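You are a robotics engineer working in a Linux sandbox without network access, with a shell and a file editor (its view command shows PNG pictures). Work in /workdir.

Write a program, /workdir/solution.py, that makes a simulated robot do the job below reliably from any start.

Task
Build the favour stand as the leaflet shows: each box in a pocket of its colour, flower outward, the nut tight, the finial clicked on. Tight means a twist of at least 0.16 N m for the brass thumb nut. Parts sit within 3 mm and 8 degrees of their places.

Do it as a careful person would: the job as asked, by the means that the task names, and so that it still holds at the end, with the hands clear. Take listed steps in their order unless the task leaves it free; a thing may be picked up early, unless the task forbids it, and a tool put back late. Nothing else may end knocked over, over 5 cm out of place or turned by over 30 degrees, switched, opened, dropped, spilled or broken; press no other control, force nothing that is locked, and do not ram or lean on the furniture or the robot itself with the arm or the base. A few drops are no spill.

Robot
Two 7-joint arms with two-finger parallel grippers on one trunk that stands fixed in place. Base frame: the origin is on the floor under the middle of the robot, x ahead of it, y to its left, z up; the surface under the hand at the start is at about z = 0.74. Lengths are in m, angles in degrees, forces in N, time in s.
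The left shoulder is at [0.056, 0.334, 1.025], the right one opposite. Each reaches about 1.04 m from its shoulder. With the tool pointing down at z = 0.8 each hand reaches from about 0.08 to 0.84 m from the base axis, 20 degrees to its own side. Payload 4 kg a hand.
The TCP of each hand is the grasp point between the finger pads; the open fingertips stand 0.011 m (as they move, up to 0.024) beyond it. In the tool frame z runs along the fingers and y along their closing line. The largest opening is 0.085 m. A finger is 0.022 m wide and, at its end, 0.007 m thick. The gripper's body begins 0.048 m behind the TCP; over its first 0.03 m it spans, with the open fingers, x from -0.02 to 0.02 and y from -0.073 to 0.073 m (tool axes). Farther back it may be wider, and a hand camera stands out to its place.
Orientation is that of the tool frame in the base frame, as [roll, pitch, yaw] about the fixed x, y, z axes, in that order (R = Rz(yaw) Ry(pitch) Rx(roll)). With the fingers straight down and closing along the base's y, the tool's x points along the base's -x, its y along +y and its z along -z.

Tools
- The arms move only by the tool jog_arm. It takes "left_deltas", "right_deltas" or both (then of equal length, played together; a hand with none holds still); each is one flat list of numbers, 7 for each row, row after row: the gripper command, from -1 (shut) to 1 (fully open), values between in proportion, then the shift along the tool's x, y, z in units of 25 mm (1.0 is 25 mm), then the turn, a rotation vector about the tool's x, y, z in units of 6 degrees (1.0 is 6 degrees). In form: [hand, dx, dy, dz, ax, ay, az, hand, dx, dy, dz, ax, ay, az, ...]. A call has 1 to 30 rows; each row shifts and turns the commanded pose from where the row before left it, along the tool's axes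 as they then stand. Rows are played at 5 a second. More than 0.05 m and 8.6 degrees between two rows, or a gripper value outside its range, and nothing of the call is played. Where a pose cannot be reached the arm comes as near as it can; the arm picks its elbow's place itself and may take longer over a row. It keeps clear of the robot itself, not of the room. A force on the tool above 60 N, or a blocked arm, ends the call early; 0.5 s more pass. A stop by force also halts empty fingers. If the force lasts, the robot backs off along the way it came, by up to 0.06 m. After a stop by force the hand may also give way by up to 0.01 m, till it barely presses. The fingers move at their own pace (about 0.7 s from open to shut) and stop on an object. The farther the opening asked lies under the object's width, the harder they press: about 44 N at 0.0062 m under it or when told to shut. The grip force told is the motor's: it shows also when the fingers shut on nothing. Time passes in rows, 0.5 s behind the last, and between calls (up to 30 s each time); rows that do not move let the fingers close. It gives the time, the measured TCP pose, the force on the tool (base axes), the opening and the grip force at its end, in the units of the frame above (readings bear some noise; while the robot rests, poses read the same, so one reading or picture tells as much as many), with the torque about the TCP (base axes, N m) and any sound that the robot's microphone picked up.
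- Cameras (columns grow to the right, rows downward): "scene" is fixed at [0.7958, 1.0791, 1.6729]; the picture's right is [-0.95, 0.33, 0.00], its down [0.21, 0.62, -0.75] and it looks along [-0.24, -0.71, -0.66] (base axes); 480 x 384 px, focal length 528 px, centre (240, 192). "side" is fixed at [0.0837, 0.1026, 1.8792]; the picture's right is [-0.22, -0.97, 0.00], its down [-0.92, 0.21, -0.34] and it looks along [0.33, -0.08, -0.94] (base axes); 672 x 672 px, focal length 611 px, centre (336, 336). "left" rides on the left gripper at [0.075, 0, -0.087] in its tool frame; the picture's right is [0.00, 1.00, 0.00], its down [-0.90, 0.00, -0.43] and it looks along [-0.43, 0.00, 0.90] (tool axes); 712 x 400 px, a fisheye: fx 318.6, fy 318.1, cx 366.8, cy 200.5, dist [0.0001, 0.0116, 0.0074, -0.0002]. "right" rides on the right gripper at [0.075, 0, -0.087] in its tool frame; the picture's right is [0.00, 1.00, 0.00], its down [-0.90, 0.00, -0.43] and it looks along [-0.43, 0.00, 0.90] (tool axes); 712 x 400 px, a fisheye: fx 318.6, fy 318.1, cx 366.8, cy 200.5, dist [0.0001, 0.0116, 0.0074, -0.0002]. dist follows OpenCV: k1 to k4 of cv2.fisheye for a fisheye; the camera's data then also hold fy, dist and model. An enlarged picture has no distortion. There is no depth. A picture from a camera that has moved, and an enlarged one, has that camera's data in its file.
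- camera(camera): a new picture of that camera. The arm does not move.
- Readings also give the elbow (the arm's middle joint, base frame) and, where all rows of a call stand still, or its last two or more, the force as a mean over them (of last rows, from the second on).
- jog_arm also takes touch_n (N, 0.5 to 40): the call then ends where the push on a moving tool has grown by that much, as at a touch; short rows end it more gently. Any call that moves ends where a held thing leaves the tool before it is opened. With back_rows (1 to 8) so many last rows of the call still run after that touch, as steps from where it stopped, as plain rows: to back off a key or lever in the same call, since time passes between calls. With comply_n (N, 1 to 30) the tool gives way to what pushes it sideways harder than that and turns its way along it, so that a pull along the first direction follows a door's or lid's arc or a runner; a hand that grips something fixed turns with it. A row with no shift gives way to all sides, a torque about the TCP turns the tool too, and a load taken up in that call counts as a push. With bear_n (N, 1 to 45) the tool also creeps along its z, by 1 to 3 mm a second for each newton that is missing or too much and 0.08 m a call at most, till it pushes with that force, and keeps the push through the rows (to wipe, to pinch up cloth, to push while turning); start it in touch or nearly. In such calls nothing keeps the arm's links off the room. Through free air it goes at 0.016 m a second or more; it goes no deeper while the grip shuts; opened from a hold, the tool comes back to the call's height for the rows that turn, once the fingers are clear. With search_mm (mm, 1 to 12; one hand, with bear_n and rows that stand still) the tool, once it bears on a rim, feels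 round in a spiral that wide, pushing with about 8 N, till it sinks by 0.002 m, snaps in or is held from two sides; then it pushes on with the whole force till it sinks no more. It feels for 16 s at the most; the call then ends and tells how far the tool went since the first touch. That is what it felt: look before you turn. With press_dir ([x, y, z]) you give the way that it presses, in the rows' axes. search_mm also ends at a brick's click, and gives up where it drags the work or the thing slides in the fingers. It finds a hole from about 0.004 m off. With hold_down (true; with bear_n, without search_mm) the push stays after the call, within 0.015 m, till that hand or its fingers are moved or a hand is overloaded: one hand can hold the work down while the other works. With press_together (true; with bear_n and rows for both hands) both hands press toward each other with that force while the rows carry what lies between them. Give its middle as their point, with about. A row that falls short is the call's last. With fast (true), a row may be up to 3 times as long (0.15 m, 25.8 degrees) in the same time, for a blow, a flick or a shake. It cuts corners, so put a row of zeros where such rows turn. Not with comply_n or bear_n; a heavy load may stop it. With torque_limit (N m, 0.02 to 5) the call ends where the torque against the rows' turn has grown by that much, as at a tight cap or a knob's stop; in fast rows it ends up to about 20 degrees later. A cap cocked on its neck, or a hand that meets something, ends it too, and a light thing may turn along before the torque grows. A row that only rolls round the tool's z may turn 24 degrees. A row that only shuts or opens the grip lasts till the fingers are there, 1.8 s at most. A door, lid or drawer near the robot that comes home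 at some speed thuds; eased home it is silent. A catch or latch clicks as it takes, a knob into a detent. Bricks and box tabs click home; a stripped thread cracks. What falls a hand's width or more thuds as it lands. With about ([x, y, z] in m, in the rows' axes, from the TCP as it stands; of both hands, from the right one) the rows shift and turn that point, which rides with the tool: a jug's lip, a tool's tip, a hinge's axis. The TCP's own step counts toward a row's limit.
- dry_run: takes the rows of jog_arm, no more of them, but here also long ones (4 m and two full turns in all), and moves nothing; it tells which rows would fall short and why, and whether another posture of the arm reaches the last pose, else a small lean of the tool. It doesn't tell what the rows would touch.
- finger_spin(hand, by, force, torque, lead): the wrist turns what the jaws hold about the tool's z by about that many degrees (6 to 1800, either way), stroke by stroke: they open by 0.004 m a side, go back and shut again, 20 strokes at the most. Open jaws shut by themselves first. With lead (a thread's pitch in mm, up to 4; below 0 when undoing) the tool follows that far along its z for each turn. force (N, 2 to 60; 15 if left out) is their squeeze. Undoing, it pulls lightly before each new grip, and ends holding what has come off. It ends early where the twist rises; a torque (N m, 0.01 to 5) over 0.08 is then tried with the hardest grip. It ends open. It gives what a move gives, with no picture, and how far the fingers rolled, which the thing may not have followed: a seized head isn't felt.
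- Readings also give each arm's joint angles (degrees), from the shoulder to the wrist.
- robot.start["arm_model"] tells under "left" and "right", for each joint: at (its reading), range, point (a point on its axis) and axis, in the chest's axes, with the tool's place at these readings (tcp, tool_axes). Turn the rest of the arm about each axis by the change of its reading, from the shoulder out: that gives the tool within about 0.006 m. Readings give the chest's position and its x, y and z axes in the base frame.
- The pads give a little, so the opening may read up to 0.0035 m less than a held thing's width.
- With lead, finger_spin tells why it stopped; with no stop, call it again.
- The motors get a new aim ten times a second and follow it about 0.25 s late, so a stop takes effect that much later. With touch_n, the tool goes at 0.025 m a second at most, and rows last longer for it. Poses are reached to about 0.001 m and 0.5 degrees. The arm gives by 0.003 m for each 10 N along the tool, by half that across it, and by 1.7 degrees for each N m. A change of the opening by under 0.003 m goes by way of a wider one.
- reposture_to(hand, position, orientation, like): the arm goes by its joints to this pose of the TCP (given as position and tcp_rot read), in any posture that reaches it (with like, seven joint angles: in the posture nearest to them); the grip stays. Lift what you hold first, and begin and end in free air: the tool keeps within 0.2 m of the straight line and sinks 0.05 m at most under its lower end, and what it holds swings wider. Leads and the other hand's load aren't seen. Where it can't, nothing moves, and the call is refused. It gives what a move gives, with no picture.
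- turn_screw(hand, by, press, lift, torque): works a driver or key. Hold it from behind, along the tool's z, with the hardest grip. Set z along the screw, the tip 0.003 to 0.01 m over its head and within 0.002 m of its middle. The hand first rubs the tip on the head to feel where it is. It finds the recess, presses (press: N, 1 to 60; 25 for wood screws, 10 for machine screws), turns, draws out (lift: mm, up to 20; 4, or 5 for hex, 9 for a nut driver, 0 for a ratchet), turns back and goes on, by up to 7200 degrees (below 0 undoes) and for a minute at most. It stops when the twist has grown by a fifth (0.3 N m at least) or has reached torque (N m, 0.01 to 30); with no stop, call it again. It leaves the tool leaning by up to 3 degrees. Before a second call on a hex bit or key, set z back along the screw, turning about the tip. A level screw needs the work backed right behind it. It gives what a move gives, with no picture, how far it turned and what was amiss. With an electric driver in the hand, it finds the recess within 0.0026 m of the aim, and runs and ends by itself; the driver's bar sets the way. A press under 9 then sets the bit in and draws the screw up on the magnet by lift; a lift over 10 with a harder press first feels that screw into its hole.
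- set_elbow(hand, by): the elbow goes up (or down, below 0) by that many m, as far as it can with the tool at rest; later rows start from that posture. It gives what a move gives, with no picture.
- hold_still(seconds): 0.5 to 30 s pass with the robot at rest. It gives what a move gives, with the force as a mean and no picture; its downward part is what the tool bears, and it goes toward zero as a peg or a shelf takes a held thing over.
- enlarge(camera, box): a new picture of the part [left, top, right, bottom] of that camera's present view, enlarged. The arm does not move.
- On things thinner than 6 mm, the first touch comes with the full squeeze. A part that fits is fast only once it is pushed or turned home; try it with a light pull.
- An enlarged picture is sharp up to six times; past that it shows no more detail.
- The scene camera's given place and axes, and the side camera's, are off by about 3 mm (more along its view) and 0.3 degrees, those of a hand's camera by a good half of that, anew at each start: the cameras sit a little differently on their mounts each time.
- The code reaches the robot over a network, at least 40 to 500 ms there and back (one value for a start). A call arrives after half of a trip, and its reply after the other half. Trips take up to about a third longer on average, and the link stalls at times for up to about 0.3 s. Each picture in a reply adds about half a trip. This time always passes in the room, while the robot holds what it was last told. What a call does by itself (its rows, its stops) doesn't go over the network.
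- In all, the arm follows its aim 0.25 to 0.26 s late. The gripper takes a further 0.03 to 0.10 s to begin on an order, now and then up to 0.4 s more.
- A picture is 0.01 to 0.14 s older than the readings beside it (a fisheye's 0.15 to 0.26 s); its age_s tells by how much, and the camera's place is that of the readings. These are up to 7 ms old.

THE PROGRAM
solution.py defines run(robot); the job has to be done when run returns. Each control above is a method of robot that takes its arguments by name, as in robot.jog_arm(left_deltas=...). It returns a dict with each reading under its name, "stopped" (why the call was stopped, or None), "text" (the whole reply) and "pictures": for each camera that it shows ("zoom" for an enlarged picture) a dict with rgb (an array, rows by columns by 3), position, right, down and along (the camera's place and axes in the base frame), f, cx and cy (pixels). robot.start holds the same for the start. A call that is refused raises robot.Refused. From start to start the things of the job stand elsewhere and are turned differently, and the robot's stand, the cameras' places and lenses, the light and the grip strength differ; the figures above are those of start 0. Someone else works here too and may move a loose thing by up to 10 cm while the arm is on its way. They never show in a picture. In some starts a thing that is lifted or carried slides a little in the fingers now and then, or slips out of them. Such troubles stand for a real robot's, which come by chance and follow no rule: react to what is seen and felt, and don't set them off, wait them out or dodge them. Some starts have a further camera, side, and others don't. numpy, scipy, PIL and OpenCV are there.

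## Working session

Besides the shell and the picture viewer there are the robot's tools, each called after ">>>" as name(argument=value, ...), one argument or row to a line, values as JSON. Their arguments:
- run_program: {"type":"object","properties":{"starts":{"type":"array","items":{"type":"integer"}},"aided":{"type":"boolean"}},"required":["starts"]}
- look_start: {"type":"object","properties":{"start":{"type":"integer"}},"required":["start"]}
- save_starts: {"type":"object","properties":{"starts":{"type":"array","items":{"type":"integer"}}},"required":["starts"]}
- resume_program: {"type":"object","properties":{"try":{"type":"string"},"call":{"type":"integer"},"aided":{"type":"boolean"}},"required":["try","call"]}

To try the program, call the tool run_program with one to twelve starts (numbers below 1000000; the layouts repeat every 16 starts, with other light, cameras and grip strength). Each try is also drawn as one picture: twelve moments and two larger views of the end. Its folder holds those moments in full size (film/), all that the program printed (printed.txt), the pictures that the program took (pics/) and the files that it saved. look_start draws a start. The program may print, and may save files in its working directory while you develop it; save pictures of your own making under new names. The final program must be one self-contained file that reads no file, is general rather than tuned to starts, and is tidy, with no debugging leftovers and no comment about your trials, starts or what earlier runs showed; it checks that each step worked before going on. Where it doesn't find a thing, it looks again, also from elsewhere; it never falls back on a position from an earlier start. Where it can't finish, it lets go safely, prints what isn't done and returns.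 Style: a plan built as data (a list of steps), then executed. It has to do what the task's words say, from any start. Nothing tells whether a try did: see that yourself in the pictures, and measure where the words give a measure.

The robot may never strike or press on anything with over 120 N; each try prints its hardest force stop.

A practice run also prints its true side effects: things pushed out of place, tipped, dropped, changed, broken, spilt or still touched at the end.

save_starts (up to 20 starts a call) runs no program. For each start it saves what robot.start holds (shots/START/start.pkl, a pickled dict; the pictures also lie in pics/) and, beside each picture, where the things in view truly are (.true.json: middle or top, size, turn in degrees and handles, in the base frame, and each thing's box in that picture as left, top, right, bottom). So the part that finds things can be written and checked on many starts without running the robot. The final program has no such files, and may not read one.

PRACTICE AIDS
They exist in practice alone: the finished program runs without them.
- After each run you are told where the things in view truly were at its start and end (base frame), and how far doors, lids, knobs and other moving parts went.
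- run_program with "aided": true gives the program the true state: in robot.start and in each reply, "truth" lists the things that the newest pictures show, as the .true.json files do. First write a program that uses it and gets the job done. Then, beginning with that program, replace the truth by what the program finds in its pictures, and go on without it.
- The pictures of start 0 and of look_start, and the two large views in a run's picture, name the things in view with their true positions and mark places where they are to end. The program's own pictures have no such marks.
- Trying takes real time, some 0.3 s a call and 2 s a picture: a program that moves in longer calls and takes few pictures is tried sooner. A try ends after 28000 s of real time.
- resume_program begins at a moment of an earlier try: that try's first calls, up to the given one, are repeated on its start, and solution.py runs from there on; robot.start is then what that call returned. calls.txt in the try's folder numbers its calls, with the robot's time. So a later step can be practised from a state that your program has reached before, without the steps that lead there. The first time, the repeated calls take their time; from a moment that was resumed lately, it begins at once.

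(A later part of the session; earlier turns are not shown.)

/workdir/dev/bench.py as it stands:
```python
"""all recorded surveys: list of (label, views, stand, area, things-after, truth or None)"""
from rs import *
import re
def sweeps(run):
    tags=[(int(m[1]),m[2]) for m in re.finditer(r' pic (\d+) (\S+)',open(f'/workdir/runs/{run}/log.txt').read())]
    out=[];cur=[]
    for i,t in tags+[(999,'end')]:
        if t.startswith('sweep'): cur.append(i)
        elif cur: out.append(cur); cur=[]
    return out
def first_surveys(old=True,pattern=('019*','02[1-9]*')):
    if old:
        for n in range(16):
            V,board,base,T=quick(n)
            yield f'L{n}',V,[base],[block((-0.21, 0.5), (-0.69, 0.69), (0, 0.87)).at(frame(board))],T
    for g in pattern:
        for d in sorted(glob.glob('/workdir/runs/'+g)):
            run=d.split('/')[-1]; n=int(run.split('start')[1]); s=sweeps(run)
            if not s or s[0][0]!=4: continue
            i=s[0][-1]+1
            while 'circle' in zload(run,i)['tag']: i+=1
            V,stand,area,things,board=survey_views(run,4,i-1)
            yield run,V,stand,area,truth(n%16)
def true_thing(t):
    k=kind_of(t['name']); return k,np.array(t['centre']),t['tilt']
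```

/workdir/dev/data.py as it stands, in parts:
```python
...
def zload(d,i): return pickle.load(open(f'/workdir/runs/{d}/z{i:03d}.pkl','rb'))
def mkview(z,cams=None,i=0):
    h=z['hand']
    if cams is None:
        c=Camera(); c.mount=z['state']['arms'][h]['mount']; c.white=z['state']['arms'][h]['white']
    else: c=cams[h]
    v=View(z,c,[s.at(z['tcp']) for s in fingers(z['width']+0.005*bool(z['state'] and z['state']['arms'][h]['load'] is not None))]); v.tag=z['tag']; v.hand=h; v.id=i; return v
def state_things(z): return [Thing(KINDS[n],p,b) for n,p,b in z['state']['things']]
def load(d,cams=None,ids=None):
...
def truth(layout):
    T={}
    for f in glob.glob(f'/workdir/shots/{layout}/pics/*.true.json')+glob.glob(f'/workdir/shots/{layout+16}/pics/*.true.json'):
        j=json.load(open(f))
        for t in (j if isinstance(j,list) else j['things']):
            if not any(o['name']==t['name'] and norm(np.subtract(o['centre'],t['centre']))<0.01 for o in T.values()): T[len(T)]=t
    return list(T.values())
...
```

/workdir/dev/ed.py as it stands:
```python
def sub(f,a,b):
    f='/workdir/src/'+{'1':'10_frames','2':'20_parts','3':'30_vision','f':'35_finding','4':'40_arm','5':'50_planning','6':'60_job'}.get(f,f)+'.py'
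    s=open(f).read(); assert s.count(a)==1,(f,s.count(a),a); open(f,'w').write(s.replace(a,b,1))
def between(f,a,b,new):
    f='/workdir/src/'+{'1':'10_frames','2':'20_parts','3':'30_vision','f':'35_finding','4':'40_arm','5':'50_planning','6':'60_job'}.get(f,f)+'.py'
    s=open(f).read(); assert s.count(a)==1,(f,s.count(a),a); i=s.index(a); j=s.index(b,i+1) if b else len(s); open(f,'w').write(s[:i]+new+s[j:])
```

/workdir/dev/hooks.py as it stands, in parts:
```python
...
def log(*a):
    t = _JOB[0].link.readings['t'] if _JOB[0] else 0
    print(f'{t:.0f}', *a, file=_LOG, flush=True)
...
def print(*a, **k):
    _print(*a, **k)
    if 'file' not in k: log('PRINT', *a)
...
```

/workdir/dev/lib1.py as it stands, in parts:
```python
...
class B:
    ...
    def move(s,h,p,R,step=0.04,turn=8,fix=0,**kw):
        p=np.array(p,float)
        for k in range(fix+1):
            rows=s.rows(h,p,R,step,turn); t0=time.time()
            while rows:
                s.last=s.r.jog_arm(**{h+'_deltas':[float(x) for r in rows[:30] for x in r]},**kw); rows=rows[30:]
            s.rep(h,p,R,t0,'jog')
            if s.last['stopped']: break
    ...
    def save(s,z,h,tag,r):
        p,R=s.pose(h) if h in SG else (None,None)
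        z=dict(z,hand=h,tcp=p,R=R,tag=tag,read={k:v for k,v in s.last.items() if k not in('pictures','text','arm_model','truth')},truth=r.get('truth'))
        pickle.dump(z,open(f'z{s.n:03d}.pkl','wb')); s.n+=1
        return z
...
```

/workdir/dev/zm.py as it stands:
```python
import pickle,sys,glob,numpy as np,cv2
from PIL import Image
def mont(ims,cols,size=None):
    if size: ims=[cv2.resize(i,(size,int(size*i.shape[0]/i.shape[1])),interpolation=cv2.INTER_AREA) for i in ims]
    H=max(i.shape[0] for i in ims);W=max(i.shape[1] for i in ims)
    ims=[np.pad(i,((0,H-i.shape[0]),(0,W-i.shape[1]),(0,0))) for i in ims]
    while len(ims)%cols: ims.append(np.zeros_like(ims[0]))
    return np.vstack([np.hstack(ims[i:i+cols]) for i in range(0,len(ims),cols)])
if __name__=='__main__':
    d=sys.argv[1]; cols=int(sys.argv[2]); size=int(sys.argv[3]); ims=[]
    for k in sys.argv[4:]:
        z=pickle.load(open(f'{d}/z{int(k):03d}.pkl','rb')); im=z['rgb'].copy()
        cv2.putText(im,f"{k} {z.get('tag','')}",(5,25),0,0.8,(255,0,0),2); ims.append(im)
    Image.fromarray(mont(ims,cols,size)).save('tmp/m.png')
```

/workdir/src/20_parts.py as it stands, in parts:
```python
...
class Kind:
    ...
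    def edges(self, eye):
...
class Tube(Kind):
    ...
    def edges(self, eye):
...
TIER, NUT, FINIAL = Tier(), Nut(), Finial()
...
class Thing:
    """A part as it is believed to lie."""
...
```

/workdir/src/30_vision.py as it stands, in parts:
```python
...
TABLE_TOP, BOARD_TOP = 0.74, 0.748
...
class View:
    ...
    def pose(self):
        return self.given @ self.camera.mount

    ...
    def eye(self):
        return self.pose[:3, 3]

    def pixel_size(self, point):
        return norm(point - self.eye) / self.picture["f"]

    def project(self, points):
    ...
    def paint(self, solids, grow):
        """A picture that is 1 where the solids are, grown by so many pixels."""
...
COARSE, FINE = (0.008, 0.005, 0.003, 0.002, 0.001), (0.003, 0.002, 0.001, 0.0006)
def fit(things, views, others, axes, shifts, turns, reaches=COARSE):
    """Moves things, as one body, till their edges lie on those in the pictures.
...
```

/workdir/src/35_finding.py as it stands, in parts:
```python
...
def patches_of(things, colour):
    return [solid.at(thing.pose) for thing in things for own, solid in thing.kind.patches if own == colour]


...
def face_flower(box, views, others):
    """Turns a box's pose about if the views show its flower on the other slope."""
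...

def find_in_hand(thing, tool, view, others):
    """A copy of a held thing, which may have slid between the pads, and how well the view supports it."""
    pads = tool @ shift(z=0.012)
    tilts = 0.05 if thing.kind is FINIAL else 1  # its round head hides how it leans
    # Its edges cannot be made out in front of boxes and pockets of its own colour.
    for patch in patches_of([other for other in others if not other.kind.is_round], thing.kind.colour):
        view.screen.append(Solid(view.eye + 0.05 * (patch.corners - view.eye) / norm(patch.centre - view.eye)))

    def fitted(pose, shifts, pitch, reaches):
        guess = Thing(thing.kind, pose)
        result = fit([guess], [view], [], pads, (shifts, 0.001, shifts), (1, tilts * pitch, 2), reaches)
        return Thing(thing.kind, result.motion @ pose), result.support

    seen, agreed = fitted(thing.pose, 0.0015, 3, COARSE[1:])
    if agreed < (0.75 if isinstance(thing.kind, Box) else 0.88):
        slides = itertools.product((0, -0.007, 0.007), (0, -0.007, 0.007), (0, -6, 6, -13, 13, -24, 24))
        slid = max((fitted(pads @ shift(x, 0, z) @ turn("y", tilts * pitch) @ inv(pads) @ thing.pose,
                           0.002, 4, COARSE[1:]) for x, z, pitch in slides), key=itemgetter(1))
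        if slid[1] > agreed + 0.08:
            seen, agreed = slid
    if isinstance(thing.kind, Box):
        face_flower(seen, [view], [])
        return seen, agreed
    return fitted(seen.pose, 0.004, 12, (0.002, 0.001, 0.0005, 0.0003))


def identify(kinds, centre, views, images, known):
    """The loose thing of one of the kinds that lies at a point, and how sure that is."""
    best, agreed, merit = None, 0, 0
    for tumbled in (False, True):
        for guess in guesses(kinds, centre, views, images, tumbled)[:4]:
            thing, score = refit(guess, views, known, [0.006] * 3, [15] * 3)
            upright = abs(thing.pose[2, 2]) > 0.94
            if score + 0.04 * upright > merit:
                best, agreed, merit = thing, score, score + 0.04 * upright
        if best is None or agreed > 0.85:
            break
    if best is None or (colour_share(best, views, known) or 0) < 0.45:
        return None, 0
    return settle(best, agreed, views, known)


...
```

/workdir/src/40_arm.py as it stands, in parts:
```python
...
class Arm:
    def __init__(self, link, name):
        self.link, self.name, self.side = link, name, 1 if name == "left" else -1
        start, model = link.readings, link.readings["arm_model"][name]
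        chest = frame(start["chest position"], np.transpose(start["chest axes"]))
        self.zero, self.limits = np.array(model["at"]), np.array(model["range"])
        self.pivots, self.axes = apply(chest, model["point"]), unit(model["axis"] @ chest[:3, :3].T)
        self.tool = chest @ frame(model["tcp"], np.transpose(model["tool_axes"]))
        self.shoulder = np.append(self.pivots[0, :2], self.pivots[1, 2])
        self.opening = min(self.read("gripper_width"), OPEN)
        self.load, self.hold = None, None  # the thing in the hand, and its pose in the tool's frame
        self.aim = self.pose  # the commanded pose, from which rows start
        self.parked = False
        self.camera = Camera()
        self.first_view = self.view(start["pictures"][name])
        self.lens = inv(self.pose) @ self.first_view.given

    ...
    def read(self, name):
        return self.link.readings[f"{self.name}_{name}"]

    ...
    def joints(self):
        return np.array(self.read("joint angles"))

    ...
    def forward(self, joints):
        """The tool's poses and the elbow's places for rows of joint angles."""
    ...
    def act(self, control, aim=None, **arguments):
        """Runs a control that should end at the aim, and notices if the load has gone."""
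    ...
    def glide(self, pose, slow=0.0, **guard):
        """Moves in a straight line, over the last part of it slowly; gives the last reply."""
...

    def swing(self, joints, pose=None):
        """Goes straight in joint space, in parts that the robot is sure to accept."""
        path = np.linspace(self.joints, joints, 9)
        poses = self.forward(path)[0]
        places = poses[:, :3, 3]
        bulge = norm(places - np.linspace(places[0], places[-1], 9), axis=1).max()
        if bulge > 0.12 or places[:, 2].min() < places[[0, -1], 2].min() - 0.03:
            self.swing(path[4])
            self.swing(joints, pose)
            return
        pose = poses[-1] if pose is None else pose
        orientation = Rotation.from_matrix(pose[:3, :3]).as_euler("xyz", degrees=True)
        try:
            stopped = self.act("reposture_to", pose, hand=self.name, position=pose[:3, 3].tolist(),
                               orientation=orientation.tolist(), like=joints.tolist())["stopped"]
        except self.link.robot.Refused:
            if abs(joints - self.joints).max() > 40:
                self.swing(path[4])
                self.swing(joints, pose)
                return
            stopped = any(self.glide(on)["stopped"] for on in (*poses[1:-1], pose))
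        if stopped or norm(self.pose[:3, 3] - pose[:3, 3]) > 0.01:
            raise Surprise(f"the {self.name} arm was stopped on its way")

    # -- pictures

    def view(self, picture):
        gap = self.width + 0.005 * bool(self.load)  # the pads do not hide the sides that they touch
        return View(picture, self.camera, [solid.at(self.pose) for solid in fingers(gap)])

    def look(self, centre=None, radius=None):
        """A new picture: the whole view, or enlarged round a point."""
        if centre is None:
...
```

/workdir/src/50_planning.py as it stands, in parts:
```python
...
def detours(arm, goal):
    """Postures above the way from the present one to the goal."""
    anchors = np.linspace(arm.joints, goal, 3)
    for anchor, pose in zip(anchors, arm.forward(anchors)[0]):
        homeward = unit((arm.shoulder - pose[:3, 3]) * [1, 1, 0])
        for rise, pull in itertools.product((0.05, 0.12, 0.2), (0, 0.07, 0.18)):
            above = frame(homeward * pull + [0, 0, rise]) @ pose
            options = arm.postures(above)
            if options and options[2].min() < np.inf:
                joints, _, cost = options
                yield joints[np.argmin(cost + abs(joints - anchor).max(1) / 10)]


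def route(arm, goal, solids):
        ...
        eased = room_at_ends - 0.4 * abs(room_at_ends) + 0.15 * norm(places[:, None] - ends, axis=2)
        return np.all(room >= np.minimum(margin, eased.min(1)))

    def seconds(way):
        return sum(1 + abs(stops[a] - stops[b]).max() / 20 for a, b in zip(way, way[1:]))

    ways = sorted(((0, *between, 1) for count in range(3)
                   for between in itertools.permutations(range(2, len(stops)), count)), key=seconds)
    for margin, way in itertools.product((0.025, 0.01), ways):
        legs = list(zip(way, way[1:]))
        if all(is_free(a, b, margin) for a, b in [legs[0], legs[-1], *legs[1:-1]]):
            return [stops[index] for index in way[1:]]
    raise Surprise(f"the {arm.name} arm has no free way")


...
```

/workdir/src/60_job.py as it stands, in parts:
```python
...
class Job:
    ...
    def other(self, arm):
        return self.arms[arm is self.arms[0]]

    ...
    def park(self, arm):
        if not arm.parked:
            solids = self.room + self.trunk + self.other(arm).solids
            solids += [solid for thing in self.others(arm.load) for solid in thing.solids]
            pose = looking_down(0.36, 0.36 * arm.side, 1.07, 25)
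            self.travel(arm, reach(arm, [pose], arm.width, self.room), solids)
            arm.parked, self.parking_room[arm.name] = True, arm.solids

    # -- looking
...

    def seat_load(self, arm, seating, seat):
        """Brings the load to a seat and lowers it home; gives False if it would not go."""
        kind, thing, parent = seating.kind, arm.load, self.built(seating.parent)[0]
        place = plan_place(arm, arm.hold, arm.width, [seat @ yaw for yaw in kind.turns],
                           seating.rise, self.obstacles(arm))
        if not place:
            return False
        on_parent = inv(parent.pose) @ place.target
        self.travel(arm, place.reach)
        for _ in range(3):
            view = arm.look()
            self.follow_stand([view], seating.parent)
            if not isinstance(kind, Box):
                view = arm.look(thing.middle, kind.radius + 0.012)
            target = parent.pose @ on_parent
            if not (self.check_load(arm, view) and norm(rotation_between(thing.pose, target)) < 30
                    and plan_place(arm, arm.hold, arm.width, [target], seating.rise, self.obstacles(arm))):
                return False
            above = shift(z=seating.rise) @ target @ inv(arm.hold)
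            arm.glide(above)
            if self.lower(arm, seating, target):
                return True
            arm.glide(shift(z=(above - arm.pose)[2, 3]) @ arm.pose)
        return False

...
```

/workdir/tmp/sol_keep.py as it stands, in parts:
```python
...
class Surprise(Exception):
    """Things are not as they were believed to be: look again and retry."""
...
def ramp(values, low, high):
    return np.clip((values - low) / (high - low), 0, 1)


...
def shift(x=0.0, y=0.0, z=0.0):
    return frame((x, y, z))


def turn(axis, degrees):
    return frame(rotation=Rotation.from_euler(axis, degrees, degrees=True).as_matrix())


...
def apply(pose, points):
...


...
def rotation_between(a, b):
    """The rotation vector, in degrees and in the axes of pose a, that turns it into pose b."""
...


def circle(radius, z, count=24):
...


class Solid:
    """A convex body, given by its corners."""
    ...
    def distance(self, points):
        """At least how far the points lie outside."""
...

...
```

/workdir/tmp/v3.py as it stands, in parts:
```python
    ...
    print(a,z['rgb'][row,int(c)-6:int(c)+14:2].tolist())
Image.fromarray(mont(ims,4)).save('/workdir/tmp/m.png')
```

```bash
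cd /workdir; cp -r src tmp/src_021; cat > tmp/ed2.py <<'E'
from ed import *
# --- swing: the farthest stop that the robot accepts
between('4','    def swing(self, joints, pose=None):','    # -- pictures','''    def swing(self, joints, pose=None):
        """Goes straight in joint space, in as few parts as the robot accepts."""
        for _ in range(20):
            path = np.linspace(self.joints, joints, 9)
            poses = self.forward(path)[0]
            poses[-1] = poses[-1] if pose is None else pose
            for stop in range(8, 0, -1):
                places = poses[:stop + 1, :3, 3]
                bulge = norm(places - np.linspace(places[0], places[-1], stop + 1), axis=1).max()
                sag = places[[0, -1], 2].min() - places[:, 2].min()
                if bulge < 0.12 and sag < 0.03 and self.reposture(poses[stop], path[stop]):
                    break
            else:
                stop = min(int(np.ceil(64 / max(abs(joints - self.joints).max(), 1))), 8)
                self.glide(poses[stop])
            if norm((self.pose - poses[stop])[:3, 3]) > 0.01:
                break
            if stop == 8:
                return
        raise Surprise(f"the {self.name} arm was stopped on its way")

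    def reposture(self, pose, joints):
        """Gives False if the robot refuses the move."""
        orientation = Rotation.from_matrix(pose[:3, :3]).as_euler("xyz", degrees=True)
        try:
            return self.act("reposture_to", pose, hand=self.name, position=pose[:3, 3].tolist(),
                            orientation=orientation.tolist(), like=joints.tolist())
        except self.link.robot.Refused:
            return False

''')
sub('5','''    for margin, way in itertools.product((0.025, 0.01), ways):''','''    for margin, way in itertools.product((0.025, 0.01, 0.003), ways):''')
sub('5','''    anchors = np.linspace(arm.joints, goal, 3)
''','''    anchors = np.linspace(arm.joints, goal, 3)
    yield from arm.home
''')
sub('4','''        self.parked = False
        self.camera''','''        self.parked, self.home = False, []  # the posture in which it parks, once that is known
        self.camera''')
sub('6','''            arm.parked, self.parking_room[arm.name] = True, arm.solids
''','''            arm.parked, arm.home, self.parking_room[arm.name] = True, [arm.joints], arm.solids
''')
# --- finding
between('f','def find_in_hand(','def identify(','''def backdrops(kind, others):
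    """The boxes and pockets in front of which a part's edges cannot be made out."""
    return patches_of([other for other in others if not other.kind.is_round], kind.colour)


def veil(view, solids):
    """Keeps the places where a view shows the solids from being used."""
    view.screen += [Solid(view.eye + 0.05 * (solid.corners - view.eye) / norm(solid.centre - view.eye))
                    for solid in solids]


def find_in_hand(thing, tool, view, others):
    """A copy of a held thing, which may have slid between the pads, and how well the view supports it."""
    kind, pads = thing.kind, tool @ shift(z=0.012)
    veil(view, backdrops(kind, others))
    if not isinstance(kind, Plate):  # the pads mirror its colour, but dimly
        light, mask = view.tone.max(2), view.mask(kind.colour)
        own = light[(view.paint(thing.solids, 0) > 0) & (mask > 0.5)]
        mask *= ramp(light - (np.median(own) if len(own) else 0), -1.2, -0.3)

    def fitted(pose, shifts, pitch, reaches):
        pitch *= 0.05 if kind is FINIAL else 1  # its round head hides how it leans
        result = fit([Thing(kind, pose)], [view], [], pads, (shifts, 0.001, shifts), (1, pitch, 2), reaches)
        return Thing(kind, result.motion @ pose), result.support

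    seen, agreed = fitted(thing.pose, 0.0015, 3, COARSE[1:])
    if agreed < 0.88:
        slides = itertools.product((0, -0.007, 0.007), (0, -0.007, 0.007), (0, -6, 6, -13, 13, -24, 24))
        slid = max((fitted(pads @ shift(x, 0, z) @ turn("y", pitch) @ inv(pads) @ thing.pose,
                           0.002, 4, COARSE[1:]) for x, z, pitch in slides), key=itemgetter(1))
        if slid[1] > agreed + 0.08:
            seen, agreed = slid
    if isinstance(kind, Box):
        face_flower(seen, [view], [])
    return fitted(seen.pose, 0.003, 8, (0.002, 0.001, 0.0005, 0.0003))


def is_borne(thing, others):
    """Whether a thing rests on the table, on the board or on another thing."""
    skin = apply(thing.pose, thing.kind.skin)
    lowest = skin[:, 2].min()
    return lowest > TABLE_TOP - 0.007 and (lowest < BOARD_TOP + 0.006 or any(
        solid.distance(skin).min() < 0.004 for other in others for solid in other.solids))


''')
sub('f','''            upright = abs(thing.pose[2, 2]) > 0.94
''','''            score -= 0.15 * (not is_borne(thing, known))
            upright = abs(thing.pose[2, 2]) > 0.94
''')
E
dev/py tmp/ed2.py; cat > tmp/h1.py <<'E'
from bench import *
import collections
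R=collections.defaultdict(list)
for d in sorted(glob.glob('/workdir/runs/02*_start*'))+sorted(glob.glob('/workdir/runs/019_start*')):
    run=d.split('/')[-1]; L=open(d+'/log.txt').read().split('\n')
    for k,l in enumerate(L):
        m=re.match(r'\d+ +hand (.*?) (\d+) (\[.*?\]) (\[.*?\]) sup',l)
        if not m: continue
        i=int(m[2]); z=zload(run,i); th=state_things(z); t=th[z['state']['arms'][z['hand']]['load']]
        v=mkview(z,i=i); s,a=find_in_hand(t,z['tcp'],v,[o for o in th if o is not t])
        pads=z['tcp']@shift(z=0.012); mm=inv(pads)@s.pose@inv(t.pose)@pads
        new=np.r_[mm[:3,3]*1e3,rotation_between(np.eye(4),mm)]; old=np.r_[eval(m[3]),eval(m[4])]
        R['box' if 'box' in m[1] else m[1]].append((new,old,a,run[-2:],i))
for k,r in R.items():
    new=np.array([x[0] for x in r]); old=np.array([x[1] for x in r]); a=np.array([x[2] for x in r])
    print(k,len(r),'sup',np.percentile(a,[0,10,50]).round(2),'\n  new med',np.median(new,0).round(1),'p80',np.percentile(abs(new),80,axis=0).round(1),'\n  old med',np.median(old,0).round(1),'p80',np.percentile(abs(old),80,axis=0).round(1))
    for x in r:
        if k=='finial' or (k in('box','nut') and (abs(x[0]).max()>5 or x[2]<0.7)): print('    ',x[3:],x[0].round(1),x[1],round(x[2],2))
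E
time dev/py tmp/h1.py
```

```text
box 152 sup [0.83 0.93 0.99] 
  new med [-1.6  0.1  2.   0.1  0.5  0. ] p80 [2.4 1.  3.4 0.5 2.2 0.7] 
  old med [-0.3  0.1  0.4  0.  -0.8 -0.1] p80 [1.1 0.9 1.1 0.3 1.6 0.5]
     ('41', 44) [-0.4  0.4  5.5 -0.2  1.1 -0. ] [ 0.9  0.2  1.7 -0.5 -3.5 -0.2] 0.98
     ('41', 73) [-2.7 -0.6  6.9 -0.5  0.9 -0.9] [ 0.1 -0.3  1.8 -0.  -3.5 -0.6] 0.97
     ('41', 74) [-3.  -0.3  5.3 -0.3  4.   0.7] [-0.5 -0.5  1.6 -0.7  1.7  0.6] 0.94
     ('41', 156) [-1.  -0.5  7.9 -0.2 13.4  0.2] [ 1.8 -0.3  2.3 -0.2  0.1  0.1] 0.83
     ('41', 157) [-2.2 -0.6  3.8 -0.6  6.6 -0.5] [-0.5 -0.5  1.  -0.1  0.5 -0.3] 0.86
     ('41', 158) [-1.9  0.1  2.2 -0.5  5.4 -0.7] [-0.5  0.1  0.2 -0.3  0.7 -0.4] 0.84
     ('45', 42) [-1.   0.9  8.3  0.8 -1.4  0.3] [ 0.9  0.8  2.9  0.3 -8.3 -0.2] 0.96
     ('45', 43) [-2.9 -0.   6.3  0.4  7.4  0.4] [-0.5  0.2  0.6  0.4 -0.   0.2] 0.95
     ('45', 44) [-2.7 -0.6  5.   0.2  8.7  0.5] [-0.6 -0.2 -0.4  0.7  0.4  0.5] 0.96
     ('45', 45) [-2.1  0.1  4.7  0.2  8.5  0.5] [0.1 0.4 1.4 0.4 6.2 0.3] 1.0
     ('45', 75) [-4.8  0.2 -0.3  0.7 -7.9  0.4] [  0.1   0.4  -8.5  -0.2 -13.9  -0.4] 1.0
     ('45', 76) [-3.8 -0.5  8.5  0.6  5.6  0.8] [ 0.3 -0.1  0.3 -0.1  0.2 -0.2] 1.0
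     ('45', 77) [-3.5 -0.5  7.7  0.2  4.7  1.2] [ 0.2 -0.1 -0.1 -0.1 -0.3  0.3] 0.97
     ('45', 78) [-4.8 -0.1  8.2  0.5  5.4  0.4] [0.2 0.2 0.5 0.3 1.9 0.3] 1.0
     ('45', 112) [-3.3  0.6  7.8 -0.   5.2 -0.1] [-0.1  1.3  3.1  0.6 -0.4 -0.2] 0.94
     ('45', 115) [-3.1  0.3  6.   0.1 -0.9  0.2] [-1.3  0.3  3.6  0.  -0.9  0.1] 0.95
     ('45', 142) [-0.7  0.1  7.4 -0.1  2.5 -0.8] [ 2.6 -0.5  2.6  0.  -0.1  0.3] 1.0
     ('45', 143) [-3.2  0.5  5.5  0.   1.1 -0.8] [ 0.1  0.3  0.6 -0.1 -1.6 -0.1] 1.0
     ('45', 152) [-2.9  1.7  5.9  0.   9.8  0.3] [-0.   1.3  0.4  0.2 -1.1  0.5] 0.95
finial 9 sup [0.55 0.75 0.88] 
  new med [-1.7 -0.1  1.6  0.1 -0.   0.3] p80 [3.2 0.6 3.4 0.4 9.6 0.8] 
  old med [-0.3  0.  -1.9  0.  -0.1 -0.3] p80 [6.1 0.8 6.7 0.2 1.2 0.5]
     ('38', 219) [ 0.1 -0.1  2.2 -0.2 -0.  -0.1] [  3.9   0.3  -2.8   0.  -18.   -0.4] 0.98
     ('32', 121) [-2.2  0.   2.2  0.1 -0.  -0.3] [-3.2  0.   3.3  0.1 -0.1 -0.3] 0.92
     ('41', 88) [-3.2 -0.6  1.6 -0.4 -0.  -0.4] [-3.3 -0.5  1.7 -0.  -0.1 -0.2] 0.88
     ('42', 84) [-4.6 -0.7  4.7  0.7  0.   1.5] [  9.   -0.7 -10.    0.2  -1.2  -0.3] 0.9
     ('42', 86) [-1.7  0.   1.5  0.4 -0.   0.3] [-1.7  0.   1.5  0.3 -0.   0.2] 0.86
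     ('42', 88) [-0.6  0.2 -1.6  0.2 -0.   0.4] [-0.3  0.2 -1.9  0.2 -0.   0.3] 0.8
     ('42', 89) [ -3.2  -0.3  -2.5  -0.1 -24.   -0.4] [-7.1 -0.7  6.  -0.3 -1.3 -0.3] 0.86
     ('42', 105) [  2.2   0.3 -10.9  -0.1  24.    0.3] [ 2.3  1.1 -2.8 -0.   0.6  0.7] 0.55
     ('45', 171) [-0.2 -0.7  2.3  0.4  0.   1.4] [ 5.5 -1.  -7.8 -0.  -0.  -1.3] 0.92
long pillar 11 sup [0.96 0.96 0.99] 
  new med [-0.3  0.1  0.6 -0.1 -0.1  0.2] p80 [1.3 0.6 1.6 0.2 0.2 0.6] 
  old med [-0.7  0.1  0.7 -0.1 -0.1  0.3] p80 [1.3 0.6 1.1 0.2 0.3 0.7]
upper tier 11 sup [1. 1. 1.] 
  new med [-0.6  0.3 -0.   0.1  0.3  0.1] p80 [1.  0.8 0.6 0.2 0.5 0.3] 
  old med [-0.6  0.3  0.   0.1  0.3  0.1] p80 [1.  0.8 0.6 0.2 0.5 0.3]
short collar 16 sup [0.89 0.96 0.99] 
  new med [-0.6  0.3 -0.   0.1  0.  -0.1] p80 [1.3 0.7 1.5 0.3 1.9 0.6] 
  old med [-0.5  0.4  0.9  0.   1.  -0.4] p80 [1.2 0.7 2.1 0.2 4.8 0.6]
nut 13 sup [0.81 0.83 0.91] 
  new med [-0.4  0.4 -0.8  0.1 -0.5  0.2] p80 [1.  1.  1.7 0.4 4.7 0.7] 
  old med [-0.3  0.4 -1.   0.1 -1.1  0.2] p80 [0.8 1.  1.3 0.3 6.  0.8]
     ('34', 78) [-1.1  0.4 -0.   0.2  5.   0.2] [-0.4  0.4  0.4 -0.1  0.1  0.3] 0.95
     ('38', 69) [-2.2  0.1 -3.9 -1.7 14.1  4.1] [-9.9  0.8  0.5  0.  26.9  1.7] 0.91
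     ('38', 70) [  7.1  -0.8  -0.   -0.7 -13.2   1.2] [  7.9  -0.4  -0.2  -0.  -15.6   1.8] 0.85
real	0m14.528s
user	0m14.342s
sys	0m0.305s
```

```bash
cd /workdir; cat > tmp/h2.py <<'E'
from bench import *
from zm import mont
from PIL import Image
print([t['size'] for t in truth(0) if 'box' in t['name']][:2])
for d in sorted(glob.glob('/workdir/runs/01[5-8]*')):
    n=0
    for f in glob.glob(d+'/z*.pkl'):
        z=pickle.load(open(f,'rb'))
        if z.get('truth') and 'seat_load' in z.get('tag',''): n+=1
    print(d[-11:],n,end='; ')
ims=[]
for run,i in (('021_start41',44),('021_start45',112),('021_start45',142),('021_start42',23)):
    z=zload(run,i); th=state_things(z); t=th[z['state']['arms'][z['hand']]['load']]
    v=mkview(z,i=i); s,a=find_in_hand(t,z['tcp'],v,[o for o in th if o is not t])
    p=v.project(t.middle); h=0.032/v.pixel_size(t.middle); size=800
    sc=size/(2*h); M=np.array([[sc,0,size/2-sc*p[0]],[0,sc,size/2-sc*p[1]]])
    im=cv2.warpAffine(z['rgb'],M,(size,size),flags=cv2.INTER_CUBIC); im=(255*(im/255.)**0.7).astype(np.uint8)
    for tt,col in ((t,(255,255,0)),(s,(255,0,0))):
        for e in tt.kind.edges(apply(inv(tt.pose),v.eye)):
            for q in v.project(apply(tt.pose,e.points)): cv2.circle(im,tuple((M@[*q,1]).round().astype(int)),2,col,-1)
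    ims.append(im)
Image.fromarray(mont(ims,2)).save('/workdir/tmp/m.png')
E
dev/py tmp/h2.py
```

```text
[[0.046, 0.034, 0.046], [0.046, 0.034, 0.046]]
/015_start0 20; /015_start1 16; /015_start3 22; /016_start0 0; /017_start1 10; /018_start5 0; 
```

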